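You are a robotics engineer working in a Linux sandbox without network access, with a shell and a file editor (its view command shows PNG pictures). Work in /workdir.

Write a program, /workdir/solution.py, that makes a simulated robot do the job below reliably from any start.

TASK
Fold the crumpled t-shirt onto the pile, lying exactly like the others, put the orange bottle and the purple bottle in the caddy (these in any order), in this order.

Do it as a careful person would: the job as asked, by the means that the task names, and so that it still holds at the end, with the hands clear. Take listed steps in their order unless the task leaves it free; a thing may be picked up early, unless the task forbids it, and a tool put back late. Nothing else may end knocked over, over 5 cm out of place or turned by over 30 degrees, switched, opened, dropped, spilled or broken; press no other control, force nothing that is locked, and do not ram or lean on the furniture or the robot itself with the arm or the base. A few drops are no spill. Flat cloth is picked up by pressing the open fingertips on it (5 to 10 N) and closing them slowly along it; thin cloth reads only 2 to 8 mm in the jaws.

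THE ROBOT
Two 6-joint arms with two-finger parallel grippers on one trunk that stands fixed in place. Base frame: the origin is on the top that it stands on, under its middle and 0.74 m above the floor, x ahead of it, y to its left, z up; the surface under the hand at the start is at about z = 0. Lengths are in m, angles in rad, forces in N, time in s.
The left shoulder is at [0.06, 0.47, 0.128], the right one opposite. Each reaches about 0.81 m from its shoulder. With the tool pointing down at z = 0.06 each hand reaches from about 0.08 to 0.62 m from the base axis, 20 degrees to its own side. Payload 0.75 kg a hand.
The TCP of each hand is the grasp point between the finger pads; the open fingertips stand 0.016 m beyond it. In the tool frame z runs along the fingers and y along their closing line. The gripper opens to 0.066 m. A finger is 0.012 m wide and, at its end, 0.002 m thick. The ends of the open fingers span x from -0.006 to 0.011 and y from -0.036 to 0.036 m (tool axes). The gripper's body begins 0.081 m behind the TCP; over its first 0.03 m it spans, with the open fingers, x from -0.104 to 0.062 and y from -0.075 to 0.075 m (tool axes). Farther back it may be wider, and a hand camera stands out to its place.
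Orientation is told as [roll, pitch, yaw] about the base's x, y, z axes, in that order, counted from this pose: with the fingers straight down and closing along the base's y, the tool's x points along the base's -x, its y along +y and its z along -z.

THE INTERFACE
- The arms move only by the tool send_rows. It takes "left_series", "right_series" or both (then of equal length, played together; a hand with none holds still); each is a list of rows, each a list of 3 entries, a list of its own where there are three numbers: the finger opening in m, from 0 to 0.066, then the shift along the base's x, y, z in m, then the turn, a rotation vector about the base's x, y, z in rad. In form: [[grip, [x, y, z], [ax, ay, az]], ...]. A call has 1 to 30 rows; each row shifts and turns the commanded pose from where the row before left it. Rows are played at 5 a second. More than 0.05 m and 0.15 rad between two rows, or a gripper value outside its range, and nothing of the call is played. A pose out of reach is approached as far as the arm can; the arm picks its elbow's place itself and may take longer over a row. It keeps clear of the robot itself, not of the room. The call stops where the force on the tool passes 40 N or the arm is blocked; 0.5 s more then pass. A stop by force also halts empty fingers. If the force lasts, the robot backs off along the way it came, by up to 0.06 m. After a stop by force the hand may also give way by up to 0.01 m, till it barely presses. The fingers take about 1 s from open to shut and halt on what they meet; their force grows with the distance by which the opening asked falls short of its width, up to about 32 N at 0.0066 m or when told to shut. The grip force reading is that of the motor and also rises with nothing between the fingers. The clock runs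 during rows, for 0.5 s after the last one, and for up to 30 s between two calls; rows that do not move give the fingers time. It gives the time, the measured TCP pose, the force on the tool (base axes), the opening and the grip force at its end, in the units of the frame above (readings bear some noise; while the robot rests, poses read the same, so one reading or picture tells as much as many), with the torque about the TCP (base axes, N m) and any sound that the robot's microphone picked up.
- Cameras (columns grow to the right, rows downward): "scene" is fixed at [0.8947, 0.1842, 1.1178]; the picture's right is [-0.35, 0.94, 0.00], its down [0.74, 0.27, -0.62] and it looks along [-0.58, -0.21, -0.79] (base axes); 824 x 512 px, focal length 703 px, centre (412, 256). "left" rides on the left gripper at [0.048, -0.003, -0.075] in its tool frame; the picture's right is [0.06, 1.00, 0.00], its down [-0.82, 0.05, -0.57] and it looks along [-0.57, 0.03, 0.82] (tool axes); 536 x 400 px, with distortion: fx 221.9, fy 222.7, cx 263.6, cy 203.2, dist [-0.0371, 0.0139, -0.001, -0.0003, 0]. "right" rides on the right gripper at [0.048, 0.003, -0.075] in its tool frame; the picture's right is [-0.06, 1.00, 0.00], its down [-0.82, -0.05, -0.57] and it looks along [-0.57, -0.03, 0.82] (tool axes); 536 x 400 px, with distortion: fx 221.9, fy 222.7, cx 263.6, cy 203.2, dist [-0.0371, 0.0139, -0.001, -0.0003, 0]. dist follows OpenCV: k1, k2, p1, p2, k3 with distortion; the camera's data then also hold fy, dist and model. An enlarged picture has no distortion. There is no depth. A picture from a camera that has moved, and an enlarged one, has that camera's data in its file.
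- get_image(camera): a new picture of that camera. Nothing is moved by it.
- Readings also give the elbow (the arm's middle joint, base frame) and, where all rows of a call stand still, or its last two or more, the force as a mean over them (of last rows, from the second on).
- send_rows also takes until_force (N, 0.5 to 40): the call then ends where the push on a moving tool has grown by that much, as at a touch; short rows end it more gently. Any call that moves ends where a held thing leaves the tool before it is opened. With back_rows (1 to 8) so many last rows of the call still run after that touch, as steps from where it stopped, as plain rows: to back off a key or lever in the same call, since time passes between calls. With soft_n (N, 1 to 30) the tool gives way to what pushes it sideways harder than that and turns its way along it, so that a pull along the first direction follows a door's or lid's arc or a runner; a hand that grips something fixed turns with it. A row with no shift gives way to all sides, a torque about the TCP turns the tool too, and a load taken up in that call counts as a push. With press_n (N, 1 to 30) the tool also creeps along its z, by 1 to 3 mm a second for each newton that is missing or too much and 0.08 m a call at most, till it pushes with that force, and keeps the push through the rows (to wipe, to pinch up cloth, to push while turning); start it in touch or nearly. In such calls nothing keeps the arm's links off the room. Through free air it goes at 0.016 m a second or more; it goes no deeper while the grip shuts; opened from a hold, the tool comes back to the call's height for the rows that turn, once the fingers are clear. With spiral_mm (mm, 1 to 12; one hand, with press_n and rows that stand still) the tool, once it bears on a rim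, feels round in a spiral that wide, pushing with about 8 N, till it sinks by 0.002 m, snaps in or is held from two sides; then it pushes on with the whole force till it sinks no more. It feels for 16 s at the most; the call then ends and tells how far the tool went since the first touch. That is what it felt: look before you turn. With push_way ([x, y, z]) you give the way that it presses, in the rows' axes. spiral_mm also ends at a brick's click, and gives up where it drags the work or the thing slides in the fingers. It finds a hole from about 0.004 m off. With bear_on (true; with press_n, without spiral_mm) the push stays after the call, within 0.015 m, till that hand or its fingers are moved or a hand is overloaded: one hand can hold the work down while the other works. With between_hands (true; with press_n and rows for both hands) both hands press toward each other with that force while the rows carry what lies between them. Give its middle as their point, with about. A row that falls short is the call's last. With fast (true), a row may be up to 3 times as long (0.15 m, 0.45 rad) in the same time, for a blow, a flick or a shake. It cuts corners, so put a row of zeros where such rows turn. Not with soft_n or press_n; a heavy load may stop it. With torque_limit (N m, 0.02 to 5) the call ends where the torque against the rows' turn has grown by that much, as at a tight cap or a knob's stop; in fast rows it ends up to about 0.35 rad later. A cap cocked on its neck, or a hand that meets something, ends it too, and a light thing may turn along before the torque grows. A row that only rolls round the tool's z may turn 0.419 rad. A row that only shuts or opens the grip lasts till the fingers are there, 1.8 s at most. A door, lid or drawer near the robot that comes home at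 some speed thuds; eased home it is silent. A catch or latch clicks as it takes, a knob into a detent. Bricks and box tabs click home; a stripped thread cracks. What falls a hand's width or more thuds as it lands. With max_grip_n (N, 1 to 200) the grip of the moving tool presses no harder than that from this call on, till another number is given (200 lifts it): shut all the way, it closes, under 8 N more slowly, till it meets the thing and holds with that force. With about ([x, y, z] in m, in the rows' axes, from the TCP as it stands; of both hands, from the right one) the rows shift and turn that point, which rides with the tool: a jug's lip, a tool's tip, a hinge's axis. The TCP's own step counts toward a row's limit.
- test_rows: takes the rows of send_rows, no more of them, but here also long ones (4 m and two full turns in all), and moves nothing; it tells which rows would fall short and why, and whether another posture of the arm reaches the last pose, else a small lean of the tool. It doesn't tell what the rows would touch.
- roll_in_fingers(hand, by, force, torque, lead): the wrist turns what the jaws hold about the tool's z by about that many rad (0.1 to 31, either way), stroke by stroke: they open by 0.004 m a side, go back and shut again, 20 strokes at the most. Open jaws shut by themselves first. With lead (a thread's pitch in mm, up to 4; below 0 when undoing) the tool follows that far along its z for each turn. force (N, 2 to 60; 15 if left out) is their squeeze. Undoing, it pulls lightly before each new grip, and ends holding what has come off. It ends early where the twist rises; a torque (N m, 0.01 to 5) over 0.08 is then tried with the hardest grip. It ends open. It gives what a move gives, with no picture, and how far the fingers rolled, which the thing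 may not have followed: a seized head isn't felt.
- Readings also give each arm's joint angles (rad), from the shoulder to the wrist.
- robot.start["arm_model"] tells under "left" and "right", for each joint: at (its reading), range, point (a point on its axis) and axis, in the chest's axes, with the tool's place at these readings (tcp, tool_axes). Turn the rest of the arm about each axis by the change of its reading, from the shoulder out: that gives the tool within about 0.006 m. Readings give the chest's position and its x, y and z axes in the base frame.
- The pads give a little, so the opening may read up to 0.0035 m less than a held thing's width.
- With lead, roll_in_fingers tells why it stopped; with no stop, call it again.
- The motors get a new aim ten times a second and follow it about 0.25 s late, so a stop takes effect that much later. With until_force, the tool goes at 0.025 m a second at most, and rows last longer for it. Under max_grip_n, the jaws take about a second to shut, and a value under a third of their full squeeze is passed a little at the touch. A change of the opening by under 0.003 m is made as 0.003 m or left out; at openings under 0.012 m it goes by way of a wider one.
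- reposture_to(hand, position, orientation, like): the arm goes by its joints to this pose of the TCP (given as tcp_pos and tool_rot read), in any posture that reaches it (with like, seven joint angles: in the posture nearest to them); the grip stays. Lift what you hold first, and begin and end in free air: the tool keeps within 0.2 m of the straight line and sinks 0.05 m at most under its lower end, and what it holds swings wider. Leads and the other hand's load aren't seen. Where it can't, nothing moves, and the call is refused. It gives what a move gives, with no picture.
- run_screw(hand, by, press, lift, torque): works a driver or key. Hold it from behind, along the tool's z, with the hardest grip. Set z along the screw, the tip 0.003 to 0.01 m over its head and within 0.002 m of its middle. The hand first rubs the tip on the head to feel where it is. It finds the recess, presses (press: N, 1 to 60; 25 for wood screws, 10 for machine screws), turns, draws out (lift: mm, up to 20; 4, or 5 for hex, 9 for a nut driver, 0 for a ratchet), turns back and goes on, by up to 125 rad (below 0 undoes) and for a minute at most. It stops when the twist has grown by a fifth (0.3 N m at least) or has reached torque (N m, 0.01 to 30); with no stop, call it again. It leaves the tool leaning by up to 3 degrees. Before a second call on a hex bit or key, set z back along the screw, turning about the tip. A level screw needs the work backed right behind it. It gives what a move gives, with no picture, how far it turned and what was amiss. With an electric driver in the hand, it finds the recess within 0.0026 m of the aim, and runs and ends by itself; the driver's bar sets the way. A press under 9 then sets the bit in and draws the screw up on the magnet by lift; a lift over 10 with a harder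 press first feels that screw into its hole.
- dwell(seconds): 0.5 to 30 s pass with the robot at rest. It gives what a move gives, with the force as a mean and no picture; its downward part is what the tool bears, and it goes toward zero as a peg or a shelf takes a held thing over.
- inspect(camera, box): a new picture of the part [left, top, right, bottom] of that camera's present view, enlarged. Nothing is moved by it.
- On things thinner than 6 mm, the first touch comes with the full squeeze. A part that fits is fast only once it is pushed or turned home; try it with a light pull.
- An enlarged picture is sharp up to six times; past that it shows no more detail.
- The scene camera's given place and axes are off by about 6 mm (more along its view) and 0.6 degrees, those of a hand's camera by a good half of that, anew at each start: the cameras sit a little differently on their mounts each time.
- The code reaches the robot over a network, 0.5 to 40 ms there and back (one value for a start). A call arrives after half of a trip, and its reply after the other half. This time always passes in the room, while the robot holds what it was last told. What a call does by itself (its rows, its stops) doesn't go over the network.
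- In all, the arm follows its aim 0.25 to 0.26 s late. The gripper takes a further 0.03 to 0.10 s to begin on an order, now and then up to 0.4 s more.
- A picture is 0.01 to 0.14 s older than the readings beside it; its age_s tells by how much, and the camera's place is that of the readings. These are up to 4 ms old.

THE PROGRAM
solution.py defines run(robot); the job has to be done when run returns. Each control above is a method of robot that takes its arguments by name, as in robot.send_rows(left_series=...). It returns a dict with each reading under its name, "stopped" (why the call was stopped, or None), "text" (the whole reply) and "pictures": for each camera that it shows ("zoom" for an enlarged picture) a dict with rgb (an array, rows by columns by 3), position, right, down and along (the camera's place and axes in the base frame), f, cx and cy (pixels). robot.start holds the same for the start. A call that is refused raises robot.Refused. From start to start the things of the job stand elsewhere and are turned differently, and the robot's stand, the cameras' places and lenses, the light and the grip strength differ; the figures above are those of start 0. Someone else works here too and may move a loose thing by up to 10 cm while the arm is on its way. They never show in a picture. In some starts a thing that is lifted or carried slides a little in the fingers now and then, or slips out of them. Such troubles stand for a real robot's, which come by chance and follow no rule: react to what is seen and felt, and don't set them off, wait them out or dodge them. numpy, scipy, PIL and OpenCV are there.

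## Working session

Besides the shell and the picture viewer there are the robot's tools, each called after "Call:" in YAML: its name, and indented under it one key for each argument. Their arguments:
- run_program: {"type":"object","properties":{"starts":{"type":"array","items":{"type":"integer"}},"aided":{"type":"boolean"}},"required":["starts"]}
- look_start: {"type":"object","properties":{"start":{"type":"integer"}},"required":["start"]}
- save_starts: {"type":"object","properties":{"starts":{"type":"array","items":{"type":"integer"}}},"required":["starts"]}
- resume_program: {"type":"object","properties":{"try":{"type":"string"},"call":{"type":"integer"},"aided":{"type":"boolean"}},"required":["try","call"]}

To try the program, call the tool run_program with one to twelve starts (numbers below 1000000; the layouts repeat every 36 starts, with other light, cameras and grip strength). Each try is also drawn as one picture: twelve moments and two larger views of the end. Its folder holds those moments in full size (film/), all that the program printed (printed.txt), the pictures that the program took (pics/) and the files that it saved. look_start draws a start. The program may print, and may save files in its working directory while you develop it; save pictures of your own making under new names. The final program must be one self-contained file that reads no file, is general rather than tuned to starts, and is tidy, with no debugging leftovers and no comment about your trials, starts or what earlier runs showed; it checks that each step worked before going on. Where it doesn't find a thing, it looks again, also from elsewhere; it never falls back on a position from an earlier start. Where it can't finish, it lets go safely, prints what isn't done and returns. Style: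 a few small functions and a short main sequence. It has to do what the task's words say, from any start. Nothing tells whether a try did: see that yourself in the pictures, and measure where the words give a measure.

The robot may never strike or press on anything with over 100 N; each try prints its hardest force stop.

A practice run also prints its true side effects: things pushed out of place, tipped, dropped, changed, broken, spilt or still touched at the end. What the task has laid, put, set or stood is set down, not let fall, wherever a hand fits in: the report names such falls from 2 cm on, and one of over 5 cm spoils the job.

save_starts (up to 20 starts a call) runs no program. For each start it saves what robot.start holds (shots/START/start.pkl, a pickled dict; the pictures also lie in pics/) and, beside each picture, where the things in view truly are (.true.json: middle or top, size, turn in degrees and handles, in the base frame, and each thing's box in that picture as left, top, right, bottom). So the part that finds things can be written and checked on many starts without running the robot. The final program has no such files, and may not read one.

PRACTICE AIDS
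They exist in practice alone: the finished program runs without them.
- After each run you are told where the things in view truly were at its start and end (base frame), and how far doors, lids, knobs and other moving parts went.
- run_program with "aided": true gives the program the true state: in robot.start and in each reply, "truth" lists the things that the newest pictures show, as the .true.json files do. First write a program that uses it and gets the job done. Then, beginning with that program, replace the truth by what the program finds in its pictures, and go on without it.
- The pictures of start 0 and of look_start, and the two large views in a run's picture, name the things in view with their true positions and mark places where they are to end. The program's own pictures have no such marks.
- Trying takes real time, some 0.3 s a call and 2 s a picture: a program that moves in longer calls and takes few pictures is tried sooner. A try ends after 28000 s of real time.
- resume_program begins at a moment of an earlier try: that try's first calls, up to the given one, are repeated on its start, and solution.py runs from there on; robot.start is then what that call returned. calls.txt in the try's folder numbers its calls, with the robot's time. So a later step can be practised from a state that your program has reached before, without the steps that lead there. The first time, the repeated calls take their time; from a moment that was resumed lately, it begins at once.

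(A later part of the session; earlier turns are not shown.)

Call:
run_program:
  starts: [0,2,10,25,31,23,20,33,6,17,4,12]
  aided: true

```text
start 0: the program ran to its end; ended at 336 s after 217 calls; force stops 0; side effects: none; picture: runs/040_start0/film.png
truly, at the start (base frame, m): painting t-shirt middle [0.289, 0.098, 0.032], its own corners (two of the hem, then the upper outer ends) [[0.367, 0.082, 0.001], [0.295, 0.093, 0.001], [0.267, 0.207, 0.001], [0.322, 0.009, 0.001]], the middle of its top edge [0.213, 0.142, 0.005], 21% lying open; orange bottle middle [0.415, -0.182, 0.044], turned 152.0 degrees; paint caddy top [0.241, -0.174, 0.004], turned 84.0 degrees; purple bottle middle [0.416, -0.314, 0.044], turned -143.0 degrees; caddy middle [0.241, -0.174, 0.02], turned 84.0 degrees
truly, at the end (base frame, m): painting t-shirt middle [0.372, 0.557, 0.064], its own corners (two of the hem, then the upper outer ends) [[0.305, 0.485, 0.053], [0.327, 0.651, 0.051], [0.33, 0.537, 0.078], [0.345, 0.522, 0.064]], the middle of its top edge [0.246, 0.581, 0.05], 32% lying open; orange bottle middle [0.247, -0.147, 0.048], turned -142.0 degrees; paint caddy top [0.242, -0.174, 0.004], turned 84.0 degrees; purple bottle middle [0.24, -0.202, 0.048], turned -79.0 degrees; folded t-shirt middle [0.361, 0.564, 0.039], turned 89.0 degrees; caddy middle [0.242, -0.174, 0.02], turned 84.0 degrees; folded t-shirt middle [0.353, 0.563, 0.018], turned 88.0 degrees; shirt board middle [0.357, 0.561, 0.004], turned 88.0 degrees
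> true corners [[-107, -106], [-88, 85], [104, -95], [106, 99]] neck [-115, 15] top 0.093 open 0.33

start 2: the program ran to its end; ended at 338 s after 218 calls; force stops 0; side effects: none; picture: runs/040_start2/film.png
truly, at the start (base frame, m): painting t-shirt middle [0.261, 0.126, 0.032], its own corners (two of the hem, then the upper outer ends) [[0.34, 0.133, 0.001], [0.268, 0.122, 0.001], [0.207, 0.223, 0.001], [0.319, 0.051, 0.001]], the middle of its top edge [0.175, 0.145, 0.005], 21% lying open; orange bottle middle [0.436, -0.185, 0.044], turned 84.0 degrees; paint caddy top [0.263, -0.24, 0.004], turned -50.0 degrees; purple bottle middle [0.408, -0.296, 0.044], turned 133.0 degrees; caddy middle [0.263, -0.24, 0.02], turned -50.0 degrees
truly, at the end (base frame, m): painting t-shirt middle [0.335, 0.53, 0.058], its own corners (two of the hem, then the upper outer ends) [[0.303, 0.41, 0.017], [0.277, 0.615, 0.01], [0.275, 0.501, 0.067], [0.309, 0.501, 0.065]], the middle of its top edge [0.197, 0.528, 0.044], 35% lying open; orange bottle middle [0.28, -0.264, 0.048], turned 13.0 degrees; paint caddy top [0.263, -0.24, 0.004], turned -50.0 degrees; purple bottle middle [0.244, -0.22, 0.048], turned 82.0 degrees; folded t-shirt middle [0.32, 0.524, 0.039], turned 100.0 degrees; caddy middle [0.263, -0.24, 0.02], turned -50.0 degrees; folded t-shirt middle [0.31, 0.515, 0.018], turned 98.0 degrees; shirt board middle [0.316, 0.521, 0.004], turned 99.0 degrees
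> true corners [[-113, -74], [-104, 99], [108, -102], [121, 95]] neck [-120, 24] top 0.081 open 0.35

start 10: the program ran to its end; ended at 337 s after 209 calls; force stops 1, the hardest at 40 N; side effects: shirt board was pushed out of place; picture: runs/040_start10/film.png
truly, at the start (base frame, m): painting t-shirt middle [0.348, 0.175, 0.032], its own corners (two of the hem, then the upper outer ends) [[0.419, 0.212, 0.001], [0.356, 0.175, 0.001], [0.262, 0.246, 0.001], [0.43, 0.128, 0.001]], the middle of its top edge [0.262, 0.162, 0.005], 21% lying open; orange bottle middle [0.442, -0.206, 0.044], turned 46.0 degrees; paint caddy top [0.269, -0.187, 0.004], turned 123.0 degrees; purple bottle middle [0.426, -0.299, 0.044], turned -87.0 degrees; caddy middle [0.269, -0.187, 0.02], turned 123.0 degrees
truly, at the end (base frame, m): painting t-shirt middle [0.373, 0.311, 0.06], its own corners (two of the hem, then the upper outer ends) [[0.302, 0.252, 0.051], [0.364, 0.421, 0.01], [0.306, 0.304, 0.058], [0.343, 0.338, 0.054]], the middle of its top edge [0.238, 0.334, 0.051], 34% lying open; orange bottle middle [0.247, -0.161, 0.048], turned 140.0 degrees; paint caddy top [0.268, -0.188, 0.004], turned 122.0 degrees; purple bottle middle [0.276, -0.209, 0.048], turned 16.0 degrees; folded t-shirt middle [0.339, 0.322, 0.039], turned 79.0 degrees; caddy middle [0.268, -0.188, 0.02], turned 122.0 degrees; folded t-shirt middle [0.332, 0.327, 0.018], turned 77.0 degrees; shirt board middle [0.334, 0.319, 0.004], turned 78.0 degrees
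Not done: folding the shirt onto the pile: a move was cut short (stopped in row 3 (right hand): the force on the tool passed its limit at 40 N (the readings are from after the stop); the commanded pose is now the measured one)

start 25: the program ran to its end; ended at 366 s after 235 calls; force stops 0; side effects: none; picture: runs/040_start25/film.png
truly, at the start (base frame, m): painting t-shirt middle [0.14, 0.128, 0.032], its own corners (two of the hem, then the upper outer ends) [[0.212, 0.161, 0.001], [0.147, 0.128, 0.001], [0.058, 0.203, 0.001], [0.219, 0.076, 0.001]], the middle of its top edge [0.053, 0.119, 0.005], 20% lying open; orange bottle middle [0.336, -0.13, 0.044], turned -177.0 degrees; paint caddy top [0.132, -0.25, 0.004], turned 97.0 degrees; purple bottle middle [0.279, -0.255, 0.044], turned 136.0 degrees; caddy middle [0.132, -0.25, 0.02], turned 97.0 degrees
truly, at the end (base frame, m): painting t-shirt middle [0.336, 0.543, 0.063], its own corners (two of the hem, then the upper outer ends) [[0.302, 0.477, 0.057], [0.273, 0.645, 0.069], [0.267, 0.546, 0.051], [0.306, 0.536, 0.053]], the middle of its top edge [0.196, 0.542, 0.047], 33% lying open; orange bottle middle [0.134, -0.276, 0.048], turned -102.0 degrees; paint caddy top [0.132, -0.25, 0.004], turned 97.0 degrees; purple bottle middle [0.128, -0.218, 0.048], turned -148.0 degrees; folded t-shirt middle [0.315, 0.546, 0.039], turned 93.0 degrees; shirt board middle [0.311, 0.542, 0.004], turned 93.0 degrees; caddy middle [0.132, -0.25, 0.02], turned 97.0 degrees
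> true corners [[-107, -85], [-104, 82], [111, 94], [122, -95]] neck [-118, 3] top 0.094 open 0.33

start 31: the program ran to its end; ended at 331 s after 217 calls; force stops 0; side effects: none; picture: runs/040_start31/film.png
truly, at the start (base frame, m): painting t-shirt middle [0.299, 0.202, 0.032], its own corners (two of the hem, then the upper outer ends) [[0.375, 0.177, 0.001], [0.304, 0.197, 0.001], [0.29, 0.313, 0.001], [0.322, 0.11, 0.001]], the middle of its top edge [0.229, 0.255, 0.005], 21% lying open; orange bottle middle [0.412, -0.141, 0.044], turned -180.0 degrees; paint caddy top [0.279, -0.194, 0.004], turned -103.0 degrees; purple bottle middle [0.432, -0.292, 0.044], turned 49.0 degrees; caddy middle [0.279, -0.194, 0.02], turned -103.0 degrees
truly, at the end (base frame, m): painting t-shirt middle [0.391, 0.54, 0.065], its own corners (two of the hem, then the upper outer ends) [[0.32, 0.505, 0.056], [0.369, 0.657, 0.054], [0.333, 0.525, 0.071], [0.381, 0.54, 0.07]], the middle of its top edge [0.27, 0.585, 0.051], 31% lying open; orange bottle middle [0.288, -0.166, 0.048], turned -122.0 degrees; paint caddy top [0.279, -0.194, 0.004], turned -103.0 degrees; purple bottle middle [0.276, -0.222, 0.048], turned 105.0 degrees; caddy middle [0.279, -0.194, 0.02], turned -103.0 degrees; folded t-shirt middle [0.372, 0.557, 0.039], turned 64.0 degrees; folded t-shirt middle [0.366, 0.554, 0.018], turned 63.0 degrees; shirt board middle [0.367, 0.556, 0.004], turned 63.0 degrees
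> true corners [[-99, -89], [-97, 81], [114, 79], [127, -88]] neck [-105, -18] top 0.091 open 0.31

start 23: the program ran to its end; ended at 339 s after 213 calls; force stops 0; side effects: none; picture: runs/040_start23/film.png
truly, at the start (base frame, m): painting t-shirt middle [0.347, 0.088, 0.032], its own corners (two of the hem, then the upper outer ends) [[0.425, 0.071, 0.001], [0.352, 0.083, 0.001], [0.325, 0.197, 0.001], [0.38, -0.001, 0.001]], the middle of its top edge [0.271, 0.132, 0.005], 21% lying open; orange bottle middle [0.419, -0.273, 0.044], turned 169.0 degrees; paint caddy top [0.248, -0.321, 0.004], turned 97.0 degrees; purple bottle middle [0.428, -0.35, 0.044], turned 86.0 degrees; folded t-shirt middle [0.344, 0.431, 0.039], turned 105.0 degrees; shirt board middle [0.341, 0.427, 0.004], turned 105.0 degrees; caddy middle [0.248, -0.321, 0.02], turned 97.0 degrees
truly, at the end (base frame, m): painting t-shirt middle [0.344, 0.441, 0.064], its own corners (two of the hem, then the upper outer ends) [[0.334, 0.348, 0.03], [0.296, 0.503, 0.054], [0.273, 0.485, 0.052], [0.283, 0.405, 0.062]], the middle of its top edge [0.228, 0.424, 0.024], 31% lying open; orange bottle middle [0.247, -0.342, 0.048], turned 165.0 degrees; paint caddy top [0.248, -0.321, 0.004], turned 97.0 degrees; purple bottle middle [0.238, -0.286, 0.048], turned 173.0 degrees; folded t-shirt middle [0.349, 0.447, 0.039], turned 105.0 degrees; folded t-shirt middle [0.341, 0.438, 0.018], turned 103.0 degrees; caddy middle [0.248, -0.321, 0.02], turned 97.0 degrees; shirt board middle [0.346, 0.443, 0.004], turned 104.0 degrees
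> true corners [[-133, 76], [-104, -119], [86, -84], [102, 96]] neck [-122, 8] top 0.092 open 0.32

start 20: the program ran to its end; ended at 333 s after 218 calls; force stops 0; side effects: none; picture: runs/040_start20/film.png
truly, at the start (base frame, m): painting t-shirt middle [0.321, -0.028, 0.032], its own corners (two of the hem, then the upper outer ends) [[0.401, -0.024, 0.001], [0.328, -0.032, 0.001], [0.271, 0.071, 0.001], [0.377, -0.105, 0.001]], the middle of its top edge [0.237, -0.006, 0.005], 21% lying open; orange bottle middle [0.442, -0.286, 0.044], turned -38.0 degrees; paint caddy top [0.282, -0.269, 0.004], turned 59.0 degrees; purple bottle middle [0.417, -0.356, 0.044], turned -109.0 degrees; folded t-shirt middle [0.306, 0.423, 0.039], turned 76.0 degrees; folded t-shirt middle [0.299, 0.426, 0.018], turned 75.0 degrees; shirt board middle [0.301, 0.421, 0.004], turned 75.0 degrees; caddy middle [0.282, -0.269, 0.02], turned 59.0 degrees
truly, at the end (base frame, m): painting t-shirt middle [0.327, 0.412, 0.062], its own corners (two of the hem, then the upper outer ends) [[0.25, 0.342, 0.051], [0.291, 0.491, 0.059], [0.27, 0.389, 0.071], [0.264, 0.406, 0.051]], the middle of its top edge [0.196, 0.45, 0.048], 32% lying open; orange bottle middle [0.269, -0.289, 0.048], turned -24.0 degrees; purple bottle middle [0.297, -0.24, 0.048], turned -58.0 degrees; folded t-shirt middle [0.308, 0.417, 0.039], turned 81.0 degrees; folded t-shirt middle [0.301, 0.426, 0.018], turned 80.0 degrees; caddy middle [0.282, -0.269, 0.02], turned 59.0 degrees; shirt board middle [0.306, 0.427, 0.004], turned 77.0 degrees
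> true corners [[-114, -55], [-93, 103], [112, -94], [124, 74]] neck [-116, 16] top 0.09 open 0.32

start 33: the program ran to its end; ended at 372 s after 243 calls; force stops 0; side effects: none; picture: runs/040_start33/film.png
truly, at the start (base frame, m): painting t-shirt middle [0.276, 0.149, 0.032], its own corners (two of the hem, then the upper outer ends) [[0.35, 0.119, 0.001], [0.28, 0.143, 0.001], [0.273, 0.26, 0.001], [0.293, 0.056, 0.001]], the middle of its top edge [0.209, 0.205, 0.005], 21% lying open; orange bottle middle [0.411, -0.157, 0.044], turned 93.0 degrees; paint caddy top [0.259, -0.178, 0.004], turned 111.0 degrees; purple bottle middle [0.379, -0.256, 0.044], turned 118.0 degrees; caddy middle [0.259, -0.178, 0.02], turned 111.0 degrees
truly, at the end (base frame, m): painting t-shirt middle [0.368, 0.525, 0.061], its own corners (two of the hem, then the upper outer ends) [[0.334, 0.461, 0.053], [0.298, 0.607, 0.051], [0.312, 0.492, 0.068], [0.342, 0.48, 0.056]], the middle of its top edge [0.225, 0.521, 0.051], 33% lying open; orange bottle middle [0.267, -0.202, 0.048], turned -176.0 degrees; paint caddy top [0.259, -0.178, 0.004], turned 111.0 degrees; purple bottle middle [0.248, -0.151, 0.048], turned -111.0 degrees; folded t-shirt middle [0.331, 0.528, 0.039], turned 96.0 degrees; folded t-shirt middle [0.321, 0.521, 0.018], turned 94.0 degrees; caddy middle [0.259, -0.178, 0.02], turned 111.0 degrees; shirt board middle [0.327, 0.524, 0.004], turned 95.0 degrees
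Looking again: the left hand does not get to its place
> true corners [[-109, -67], [-95, 83], [121, -98], [125, 91]] neck [-106, 4] top 0.095 open 0.33

start 6: the program ran to its end; ended at 777 s after 540 calls; force stops 2, the hardest at 49 N; side effects: none; picture: runs/040_start6/film.png
truly, at the start (base frame, m): painting t-shirt middle [0.239, 0.181, 0.032], its own corners (two of the hem, then the upper outer ends) [[0.318, 0.181, 0.001], [0.245, 0.177, 0.001], [0.195, 0.283, 0.001], [0.29, 0.101, 0.001]], the middle of its top edge [0.156, 0.208, 0.005], 21% lying open; orange bottle middle [0.361, -0.21, 0.044], turned -163.0 degrees; paint caddy top [0.229, -0.238, 0.004], turned 97.0 degrees; purple bottle middle [0.353, -0.302, 0.044], turned -3.0 degrees; caddy middle [0.229, -0.238, 0.02], turned 97.0 degrees
truly, at the end (base frame, m): painting t-shirt middle [0.419, 0.523, 0.061], its own corners (two of the hem, then the upper outer ends) [[0.348, 0.448, 0.03], [0.379, 0.636, 0.038], [0.353, 0.525, 0.066], [0.394, 0.55, 0.055]], the middle of its top edge [0.295, 0.545, 0.052], 34% lying open; orange bottle middle [0.297, -0.086, 0.044], turned 125.0 degrees; paint caddy top [0.229, -0.238, 0.004], turned 97.0 degrees; purple bottle middle [0.257, -0.003, 0.044], turned -22.0 degrees; caddy middle [0.229, -0.238, 0.02], turned 97.0 degrees; folded t-shirt middle [0.388, 0.54, 0.018], turned 79.0 degrees; shirt board middle [0.382, 0.534, 0.004], turned 81.0 degrees
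> true corners [[-102, 83], [-86, -103], [112, 88], [118, -96]] neck [-106, -7] top 0.088 open 0.33
Looking again: a move was cut short (stopped in row 12 (right hand): the held thing left the tool; the commanded pose is now the measured one)
Looking again: a move was cut short (stopped in row 5 (right hand): the held thing left the tool; the commanded pose is now the measured one)
Not done: putting the purple bottle in the caddy: the purple bottle does not get into the caddy
Looking again: a move was cut short (stopped in row 5 (right hand): the force on the tool passed its limit at 42 N (the readings are from after the stop); the commanded pose is now the measured one)
Looking again: a move was cut short (stopped in row 4 (right hand): the force on the tool passed its limit at 49 N (the readings are from after the stop); the commanded pose is now the measured one)
Looking again: the bottle is not in the fingers
Looking again: the bottle is not in the fingers
Looking again: a move was cut short (stopped in row 7 (right hand): the held thing left the tool; the commanded pose is now the measured one)
Not done: putting the orange bottle in the caddy: the orange bottle does not get into the caddy

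start 17: the program ran to its end; ended at 331 s after 218 calls; force stops 0; side effects: none; picture: runs/040_start17/film.png
truly, at the start (base frame, m): painting t-shirt middle [0.232, 0.045, 0.032], its own corners (two of the hem, then the upper outer ends) [[0.308, 0.021, 0.001], [0.237, 0.04, 0.001], [0.221, 0.156, 0.001], [0.257, -0.046, 0.001]], the middle of its top edge [0.161, 0.096, 0.005], 21% lying open; orange bottle middle [0.369, -0.221, 0.044], turned 26.0 degrees; paint caddy top [0.236, -0.239, 0.004], turned 76.0 degrees; purple bottle middle [0.33, -0.324, 0.044], turned -83.0 degrees; caddy middle [0.236, -0.239, 0.02], turned 76.0 degrees
truly, at the end (base frame, m): painting t-shirt middle [0.359, 0.483, 0.065], its own corners (two of the hem, then the upper outer ends) [[0.33, 0.403, 0.056], [0.277, 0.544, 0.06], [0.313, 0.459, 0.073], [0.34, 0.463, 0.066]], the middle of its top edge [0.233, 0.456, 0.051], 30% lying open; orange bottle middle [0.228, -0.264, 0.048], turned 101.0 degrees; paint caddy top [0.236, -0.239, 0.004], turned 76.0 degrees; purple bottle middle [0.241, -0.21, 0.048], turned 12.0 degrees; folded t-shirt middle [0.342, 0.483, 0.039], turned 105.0 degrees; folded t-shirt middle [0.333, 0.474, 0.018], turned 103.0 degrees; caddy middle [0.236, -0.239, 0.02], turned 76.0 degrees; shirt board middle [0.339, 0.479, 0.004], turned 104.0 degrees
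> true corners [[-111, 74], [-102, -87], [110, 88], [117, -85]] neck [-111, 3] top 0.09 open 0.31

start 4: the program ran to its end; ended at 321 s after 204 calls; force stops 0; side effects: none; picture: runs/040_start4/film.png
truly, at the start (base frame, m): painting t-shirt middle [0.283, 0.006, 0.032], its own corners (two of the hem, then the upper outer ends) [[0.362, 0.019, 0.001], [0.29, 0.003, 0.001], [0.223, 0.099, 0.001], [0.347, -0.065, 0.001]], the middle of its top edge [0.197, 0.019, 0.005], 20% lying open; orange bottle middle [0.371, -0.307, 0.044], turned -54.0 degrees; paint caddy top [0.257, -0.357, 0.004], turned 74.0 degrees; purple bottle middle [0.434, -0.386, 0.044], turned -46.0 degrees; folded t-shirt middle [0.324, 0.429, 0.039], turned 78.0 degrees; shirt board middle [0.32, 0.428, 0.004], turned 77.0 degrees; caddy middle [0.257, -0.357, 0.02], turned 74.0 degrees
truly, at the end (base frame, m): painting t-shirt middle [0.344, 0.428, 0.065], its own corners (two of the hem, then the upper outer ends) [[0.305, 0.377, 0.051], [0.293, 0.526, 0.052], [0.326, 0.436, 0.054], [0.322, 0.428, 0.069]], the middle of its top edge [0.208, 0.458, 0.048], 33% lying open; orange bottle middle [0.249, -0.381, 0.048], turned 12.0 degrees; paint caddy top [0.257, -0.357, 0.004], turned 74.0 degrees; purple bottle middle [0.264, -0.328, 0.048], turned 10.0 degrees; folded t-shirt middle [0.324, 0.433, 0.039], turned 81.0 degrees; folded t-shirt middle [0.317, 0.439, 0.018], turned 79.0 degrees; caddy middle [0.257, -0.357, 0.02], turned 74.0 degrees; shirt board middle [0.32, 0.431, 0.004], turned 80.0 degrees
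> true corners [[-107, 103], [-100, -85], [111, 89], [122, -90]] neck [-119, 6] top 0.095 open 0.33

start 12: the program ran to its end; ended at 318 s after 215 calls; force stops 1, the hardest at 42 N; side effects: none; picture: runs/040_start12/film.png
truly, at the start (base frame, m): painting t-shirt middle [0.255, 0.171, 0.032], its own corners (two of the hem, then the upper outer ends) [[0.329, 0.141, 0.001], [0.259, 0.165, 0.001], [0.251, 0.282, 0.001], [0.272, 0.078, 0.001]], the middle of its top edge [0.188, 0.227, 0.005], 21% lying open; orange bottle middle [0.401, -0.253, 0.044], turned 137.0 degrees; paint caddy top [0.192, -0.233, 0.004], turned 114.0 degrees; purple bottle middle [0.333, -0.363, 0.044], turned -151.0 degrees; folded t-shirt middle [0.333, 0.493, 0.039], turned 93.0 degrees; folded t-shirt middle [0.323, 0.489, 0.018], turned 91.0 degrees; shirt board middle [0.329, 0.49, 0.004], turned 92.0 degrees; caddy middle [0.192, -0.233, 0.02], turned 114.0 degrees
truly, at the end (base frame, m): painting t-shirt middle [0.356, 0.486, 0.063], its own corners (two of the hem, then the upper outer ends) [[0.306, 0.39, 0.041], [0.301, 0.55, 0.058], [0.301, 0.482, 0.06], [0.31, 0.511, 0.057]], the middle of its top edge [0.22, 0.478, 0.049], 31% lying open; orange bottle middle [0.198, -0.256, 0.048], turned -128.0 degrees; paint caddy top [0.192, -0.233, 0.004], turned 114.0 degrees; purple bottle middle [0.176, -0.204, 0.048], turned -57.0 degrees; folded t-shirt middle [0.336, 0.495, 0.039], turned 93.0 degrees; folded t-shirt middle [0.326, 0.491, 0.018], turned 91.0 degrees; shirt board middle [0.332, 0.492, 0.004], turned 92.0 degrees; caddy middle [0.192, -0.233, 0.02], turned 114.0 degrees
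Looking again: a move was cut short (stopped in row 8 (left hand): the force on the tool passed its limit at 42 N (the readings are from after the stop) (hand on the other arm); the commanded pose is now the measured one)
> true corners [[-110, -91], [-101, 73], [111, 85], [120, -95]] neck [-116, -11] top 0.087 open 0.31
```

```bash
cd /workdir && ls && wc -l src/*.py && cat mk2.sh && cat src/a_arms.py src/b_vision.py
```

```text
__pycache__
dev
last.sh
log.txt
ltop.sh
mk.sh
mk2.sh
pics
runs
shots
show.sh
solution.py
src
start0
tools_starts.py
view
  208 src/a_arms.py
  188 src/b_vision.py
  168 src/c_finding.py
   72 src/d_board.py
  169 src/e_bottles.py
  202 src/f_shirt.py
   73 src/g_job.py
 1080 total
#!/bin/bash
cd /workdir; cat src/*.py dev/devlayer.py "$@" > solution.py; python3 -m py_compile solution.py && date
"""Fold the crumpled t-shirt onto the pile, then stand the two bottles in the caddy.

All places are in the base frame, in metres; angles given to tool() are in degrees.
"""
from contextlib import contextmanager, suppress

import cv2
import numpy as np
from scipy.ndimage import binary_fill_holes
from scipy.optimize import least_squares
from scipy.spatial.transform import Rotation

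SIDE = {"left": 1, "right": -1}
SHOULDER = {hand: np.array([0.06, 0.47 * side, 0.128]) for hand, side in SIDE.items()}
UPPER_ARM, FOREARM, WRIST, TIP = 0.3058, 0.3, 0.2, 0.016
OPEN, EMPTY = 0.066, 0.0012
DOWN = np.diag([-1.0, 1.0, -1.0])
UP = np.array([0.0, 0.0, 1.0])


class Failed(Exception):
    """A step did not work and could not be put right."""


# ---------------------------------------------------------------- geometry

def vec(*values):
    return np.array(values, float)


def unit(v):
    return np.asarray(v, float) / np.linalg.norm(v, axis=-1, keepdims=True)


def capped(v, length):
    return v * length / max(length, np.linalg.norm(v))


def at(point, z):
    return vec(point[0], point[1], z)


def bearing(v):
    return np.degrees(np.arctan2(v[1], v[0]))


def direction(degrees):
    return vec(np.cos(np.radians(degrees)), np.sin(np.radians(degrees)))


def frame(degrees):
    """Columns along and across a bearing."""
    return np.stack([direction(degrees), direction(degrees + 90)], 1)


def turn(rotation_vector):
    return Rotation.from_rotvec(rotation_vector).as_matrix()


def turn_between(first, second):
    return Rotation.from_matrix(second @ first.T).as_rotvec()


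def tilt(lean, toward):
    return turn(np.radians(lean) * at(direction(toward - 90), 0))


def tool(heading=0.0, lean=0.0, toward=None):
    """Fingers down, closing across `heading`, then leaning to point `toward` a bearing."""
    return tilt(lean, heading if toward is None else toward) @ turn(np.radians(heading) * UP) @ DOWN


def forearm(hand, tcp, axes):
    """Wrist centre, forearm direction and the reach that is left over."""
    wrist = tcp - WRIST * axes[:, 2]
    span = wrist - SHOULDER[hand]
    length, radius = np.linalg.norm(span), np.hypot(*span[:2])
    bend = (FOREARM ** 2 + length ** 2 - UPPER_ARM ** 2) / (2 * FOREARM * length)
    slope = np.arctan2(span[2], radius) - np.arccos(np.clip(bend, -1, 1))
    return wrist, at(span[:2] / radius * np.cos(slope), np.sin(slope)), UPPER_ARM + FOREARM - length


def reachable(hand, tip, axes):
    """`axes`, leaning away from the shoulder just as far as the arm needs to get to `tip`."""
    for lean in np.arange(0, 85, 0.5):
        leaning = tilt(lean, bearing(tip - SHOULDER[hand])) @ axes
        _, along, spare = forearm(hand, tip - TIP * leaning[:, 2], leaning)
        if spare > 0.02 and along @ leaning[:, 2] > np.cos(2.05):
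            break
    return leaning


def deflect(hand, tcp, axes, offsets):
    """Where the tool is when the six joints stand `offsets` off their readings."""
    wrist, along, _ = forearm(hand, tcp, axes)
    across = unit(np.cross(UP, wrist - SHOULDER[hand]))
    joints = [(SHOULDER[hand], UP), (SHOULDER[hand], across), (wrist - FOREARM * along, across),
              (wrist, along), (wrist, unit(np.cross(along, axes[:, 2]))), (wrist, axes[:, 2])]
    rotation, shift = np.eye(3), np.zeros(3)
    for (point, axis), offset in zip(joints, offsets):
        step = turn(axis * offset)
        shift = shift + rotation @ (point - step @ point)
        rotation = rotation @ step
    return rotation @ tcp + shift, rotation @ axes


# ---------------------------------------------------------------- the arms

class Arms:
    """Moves the fingertips to absolute poses, allowing for the calibrated joint offsets.

    Every move starts from the measured pose, so the lag of the soft joints never adds up."""

    def __init__(self, robot):
        self.robot = robot
        self.reply = robot.start
        self.errors = {hand: np.zeros(12) for hand in SIDE}
        self.lens = {}
        self.grip = dict.fromkeys(SIDE, OPEN)
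        self.aim = {hand: self.reading(hand)[1] for hand in SIDE}

    def reading(self, hand):
        axes = Rotation.from_euler("xyz", self.reply[hand + "_tool_rot"]).as_matrix() @ DOWN
        return np.array(self.reply[hand + "_tcp_pos"]), axes

    def fingertips(self, hand, tcp, axes):
        tcp, axes = deflect(hand, tcp, axes, self.errors[hand][:6])
        return tcp + TIP * axes[:, 2], axes

    def tip(self, hand):
        return self.fingertips(hand, *self.reading(hand))[0]

    def width(self, hand):
        return self.reply[hand + "_gripper_width"]

    def motor_pose(self, hand, tip, axes):
        """The pose that the motors report when the fingertips truly are at (tip, axes)."""
        pose = tip, axes
        for _ in range(5):
            true = self.fingertips(hand, *pose)
            pose = pose[0] + tip - true[0], turn(turn_between(true[1], axes)) @ pose[1]
        return pose

    def leg(self, poses, stop, step):
        """Rows from `poses`, which they update, to `stop`: hand -> (tip, axes, grip), None or left out to keep."""
        ways = {}
        for hand, pose in poses.items():
            tip, axes, grip = (*stop.get(hand, ()), None, None, None)[:3]
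            start = end = self.fingertips(hand, *pose)
            self.aim[hand] = self.aim[hand] if axes is None else axes
            if tip is not None:
                end = tip, reachable(hand, tip, self.aim[hand])
            ways[hand] = *start, end[0] - start[0], turn_between(start[1], end[1]), self.grip[hand]
            self.grip[hand] = self.grip[hand] if grip is None else grip
        count = int(max(max(np.linalg.norm(way[2]) / step, np.linalg.norm(way[3]) / 0.13) for way in ways.values())) + 1
        rows = {hand: [] for hand in poses}
        for hand, (tip, axes, shift, rotation, grip) in ways.items():
            for part in np.arange(1, count + 1) / count:
                old = poses[hand]
                if shift.any():
                    poses[hand] = self.motor_pose(hand, tip + shift * part, turn(rotation * part) @ axes)
                moved, turned = capped(poses[hand][0] - old[0], 0.049), capped(turn_between(old[1], poses[hand][1]), 0.149)
                poses[hand] = old[0] + moved, turn(turned) @ old[1]
                opening = float(np.clip(grip + (self.grip[hand] - grip) * part, 0, OPEN))
                rows[hand].append([opening, moved.tolist(), turned.tolist()])
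        return rows

    def move(self, *stops, step=0.045, **options):
        """Goes through the stops in turn, `step` metres to a row; fails where the arms don't get through."""
        poses = {hand: self.reading(hand) for hand in SIDE if any(hand in stop for stop in stops)}
        legs = [self.leg(poses, stop, step) for stop in stops if poses]
        rows = {hand + "_series": [row for leg in legs for row in leg[hand]] for hand in poses}
        for first in range(0, max(map(len, rows.values()), default=0), 30):
            self.reply = self.robot.send_rows(**{key: rows[key][first:first + 30] for key in rows}, **options)
            if self.reply["stopped"]:
                self.grip = {hand: self.grip[hand] and self.width(hand) for hand in SIDE}
                raise Failed(f"a move was cut short ({self.reply['stopped']})")
        for hand in poses:
            if np.linalg.norm(self.reading(hand)[0] - poses[hand][0]) > 0.06 and "press_n" not in options:
                raise Failed(f"the {hand} hand does not get to its place")

    def rise(self, hands, z):
        """Takes the hands straight up to z, if they are lower."""
        self.move({hand: (at(self.tip(hand), z),) for hand in hands if self.tip(hand)[2] < z - 0.02})

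    def rest(self, hand):
        """Takes a hand back to its own side, out of the other one's way."""
        self.rise([hand], 0.2)
        self.move({hand: (vec(0.28, 0.06 + 0.36 * SIDE[hand], 0.25), tool(-30 * SIDE[hand]), OPEN)})

    def let_go(self):
        """Lowers whatever is held till it rests, opens the hands and takes them up."""
        self.reply = self.robot.dwell(seconds=1)
        with suppress(Failed):
            self.move({hand: (np.minimum(self.tip(hand), (1, 1, 0.03)),) for hand in SIDE
                       if self.grip[hand] == 0 and self.width(hand) > EMPTY}, step=0.02, until_force=10)
        with suppress(Failed):
            self.move(dict.fromkeys(SIDE, (None, None, OPEN)))
            self.rise(SIDE, 0.17)

    @contextmanager
    def trying(self):
        """For a step that is checked and tried again afterwards: lets go if it fails."""
        try:
            yield
        except Failed as trouble:
            print(f"Looking again: {trouble}")
            self.let_go()


# ---------------------------------------------------------------- cameras

CELL = 0.002
FLOOR = -0.74
GRID = np.stack(np.meshgrid(np.arange(-0.06, 0.66, CELL), np.arange(-0.66, 0.74, CELL), indexing="ij"), -1)
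ERROR_SPREAD = np.repeat([0.02, 0.05, 0.006, 0.003], 3)


def camera_axes(camera):
    return np.stack([camera["right"], camera["down"], camera["along"]], 1)


def lens_matrix(camera):
    return np.array([[camera["f"], 0, camera["cx"]], [0, camera["fy"], camera["cy"]], [0, 0, 1]])


def snap(arms, hand):
    """A picture from a hand's camera, with the pose that the motors report."""
    camera = arms.robot.get_image(camera=hand)["pictures"][hand]
    return dict(camera, hand=hand, pose=arms.reading(hand))


def true_pose(camera, errors):
    """Place and axes of a hand's camera, given the joint offsets and the errors of its mount."""
    tcp, axes = camera["pose"]
    true_tcp, true_axes = deflect(camera["hand"], tcp, axes, errors[:6])
    return (true_tcp + true_axes @ (axes.T @ (camera["position"] - tcp) + errors[9:]),
            true_axes @ turn(errors[6:9]) @ axes.T @ camera_axes(camera))


def sight_lines(camera, pixels):
    """Unit rays through pixels, in the camera's axes."""
    pixels = np.asarray(pixels, float).reshape(-1, 1, 2)
    flat = cv2.undistortPoints(pixels, lens_matrix(camera), np.asarray(camera["dist"], float))[:, 0]
    return unit(np.c_[flat, np.ones(len(flat))])


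def morph(mask, operation, size):
    kernel = cv2.getStructuringElement(cv2.MORPH_ELLIPSE, (size, size))
    return cv2.morphologyEx(mask.astype(np.uint8), operation, kernel) > 0


def clear_of_fingers(cameras):
    """The pixels of a hand's camera that its open fingers leave free: the fingers are dark in every view."""
    brightest = np.sort([camera["rgb"].max(2) for camera in cameras], 0)[-2]
    return ~morph(brightest < 0.5 * np.median(brightest[:100]), cv2.MORPH_DILATE, 11)


def matched_rays(cameras, free):
    """Features seen in two of the pictures: rows of (first picture, second picture, ray, ray)."""
    sift, features = cv2.SIFT_create(contrastThreshold=0.015, enable_precise_upscale=True), []
    for camera in cameras:
        grey = cv2.cvtColor(camera["rgb"], cv2.COLOR_RGB2GRAY)
        points, descriptors = sift.detectAndCompute(grey, free[camera["hand"]].astype(np.uint8))
        features.append((sight_lines(camera, [point.pt for point in points]), descriptors))
    return np.array([(i, j, *features[i][0][best.queryIdx], *features[j][0][best.trainIdx])
                     for i in range(len(cameras)) for j in range(i)
                     for best, second in cv2.BFMatcher().knnMatch(features[i][1], features[j][1], 2)
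                     if best.distance < 0.75 * second.distance])


def calibrate(cameras, free):
    """The joint offsets and camera mounts under which the sight lines of matched features meet,
    those of the floor's features at the floor's height."""
    matches = matched_rays(cameras, free)
    first, second = matches[:, :2].astype(int).T
    spread = np.tile(ERROR_SPREAD, 2)

    def misses(errors):
        errors = dict(zip(SIDE, errors.reshape(2, -1)))
        places, axes = map(np.array, zip(*[true_pose(camera, errors[camera["hand"]]) for camera in cameras]))
        a = np.einsum("nij,nj->ni", axes[first], matches[:, 2:5])
        b = np.einsum("nij,nj->ni", axes[second], matches[:, 5:])
        across_a, across_b = (np.cross(places[second] - places[first], ray) for ray in (a, b))
        apart = (across_a * b).sum(1) / np.sqrt((across_a ** 2 + across_b ** 2).sum(1))
        on_floor = places[first] + a * ((FLOOR - places[first, 2]) / np.minimum(a[:, 2], -0.05))[:, None]
        off_floor = (np.cross(unit(on_floor - places[second]), b) * unit(across_b)).sum(1) / np.sqrt(2)
        return cameras[0]["f"] * np.array([apart, off_floor])

    errors = np.zeros(24)
    for pixels in (12, 8, 5, 3, 2, 1.5, 1, 1, 1, 1):
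        weights = 1 / (1 + np.cumsum(misses(errors) ** 2, 0) / pixels ** 2) / pixels
        errors = least_squares(lambda x: np.r_[(weights * misses(x)).ravel(), 1.5 * x / spread], errors,
                               x_scale=spread, max_nfev=3).x
    return dict(zip(SIDE, errors.reshape(2, -1)))


def chroma(rgb):
    """Red and blue against green, as logarithms: light and shade hardly change them."""
    logs = np.log(rgb.astype(np.float32) + 8)
    return logs[..., ::2] - logs[..., 1:2]


def from_above(arms, camera, z):
    """The picture redrawn on GRID for things at height z, and how steeply each cell is seen (0: not at all)."""
    place, axes = true_pose(camera, arms.errors[camera["hand"]])
    size = GRID.shape[1::-1]
    to_cell = np.array([[0, CELL, GRID[0, 0, 0] - place[0]], [CELL, 0, GRID[0, 0, 1] - place[1]], [0, 0, z - place[2]]])
    maps = cv2.initUndistortRectifyMap(lens_matrix(camera), np.asarray(camera["dist"], float),
                                       np.linalg.inv(axes.T @ to_cell), np.eye(3), size, cv2.CV_32FC1)
    rays = unit(np.dstack([GRID - place[:2], np.full(GRID.shape[:2], z - place[2])]))
    free = cv2.remap(arms.lens[camera["hand"]]["free"].astype(np.uint8), *maps, cv2.INTER_NEAREST)
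    rgb = cv2.remap(camera["rgb"], *maps, cv2.INTER_LINEAR, borderMode=cv2.BORDER_REPLICATE)
    return rgb, free * (rays @ axes[:, 2] > 0.45) * -rays[..., 2]


def table_tint(arms, cameras):
    """The commonest colour of the work area, which is the table's, as this camera shows it."""
    area = (GRID[..., 0] < 0.45) & (abs(GRID[..., 1]) < 0.5)
    views = [from_above(arms, camera, 0) for camera in cameras]
    colours = np.vstack([chroma(rgb[(steep > 0.6) & area & (rgb.max(2) > 80)]) for rgb, steep in views])
    tint = np.median(colours, 0)
    for radius in (0.15, 0.08):
        tint = np.median(colours[np.linalg.norm(colours - tint, axis=1) < radius], 0)
    return tint


class Map:
    """The table from above: each cell's colour against the table's, from the picture that sees it best."""

    def __init__(self, arms, cameras, z=0.005):
        views = [from_above(arms, camera, z) for camera in cameras]
        steep = np.array([steep for _, steep in views])
        self.seen = steep.max(0) > 0
        best = steep.argmax(0)
        self.rgb = np.take_along_axis(np.array([rgb for rgb, _ in views]), best[None, ..., None], 0)[0]
        self.rgb[~self.seen] = 0
        tints = np.array([arms.lens[camera["hand"]]["tint"] for camera in cameras])
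        self.red, self.blue = np.moveaxis(chroma(self.rgb) - tints[best], 2, 0)
        self.bright = self.rgb.max(2)

    def table(self):
        return (np.hypot(self.red, self.blue) < 0.08) & (self.bright > 60)

    def cloth(self):
        return (self.blue - self.red > 0.3) & (self.red < 0) & self.seen

    def board(self):
        return (self.red > 0.05) & (self.red < 0.2) & (self.blue > 0.055) & self.seen

    def white(self):
        return (self.red > 0.08) & (self.red < 0.23) & (abs(self.blue) < 0.08) & (self.bright > 100)

    def orange(self):
        return (self.red > 0.33) & (self.blue < -0.5)

    def purple(self):
        return (self.red > 0.35) & (self.blue > 0.5)

    def print_on_cloth(self):
        return (self.red > 0.6) & (self.blue > -0.35) & (self.blue < self.red - 0.4)


def votes(arms, cameras, z, test):
    """For each cell at height z, how many of the pictures pass a Map's test there, and how many show it."""
    views = [Map(arms, [camera], z) for camera in cameras]
    return sum(test(view) & view.seen for view in views), sum(view.seen for view in views)


def near(point, radius):
    return np.linalg.norm(GRID - point[:2], axis=2) < radius


def outside(points, pose, size):
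    """How far points lie outside a rectangle of this size at pose (x, y, bearing); negative inside."""
    return (abs((points - pose[:2]) @ frame(pose[2])) - size / 2).max(-1)


def blobs(mask, least=0.0):
    """The connected parts of a mask with more than `least` square metres, largest first."""
    count, labels, stats, _ = cv2.connectedComponentsWithStats(mask.astype(np.uint8))
    areas = stats[:, cv2.CC_STAT_AREA] * CELL ** 2
    return [labels == k for k in sorted(range(1, count), key=lambda k: -areas[k]) if areas[k] > least]


def outline(mask):
    contours, _ = cv2.findContours(mask.astype(np.uint8), cv2.RETR_EXTERNAL, cv2.CHAIN_APPROX_NONE)
    cells = max(contours, key=len)[:, 0]
    return GRID[cells[:, 1], cells[:, 0]]


def garments(view):
    """Masks of the blue shirts in a map, their prints included."""
    cloth = morph(view.cloth(), cv2.MORPH_OPEN, 3)
    cloth |= view.print_on_cloth() & morph(cloth, cv2.MORPH_DILATE, 31)
    return [binary_fill_holes(blob) for blob in blobs(morph(cloth, cv2.MORPH_CLOSE, 5), 0.008)]
```

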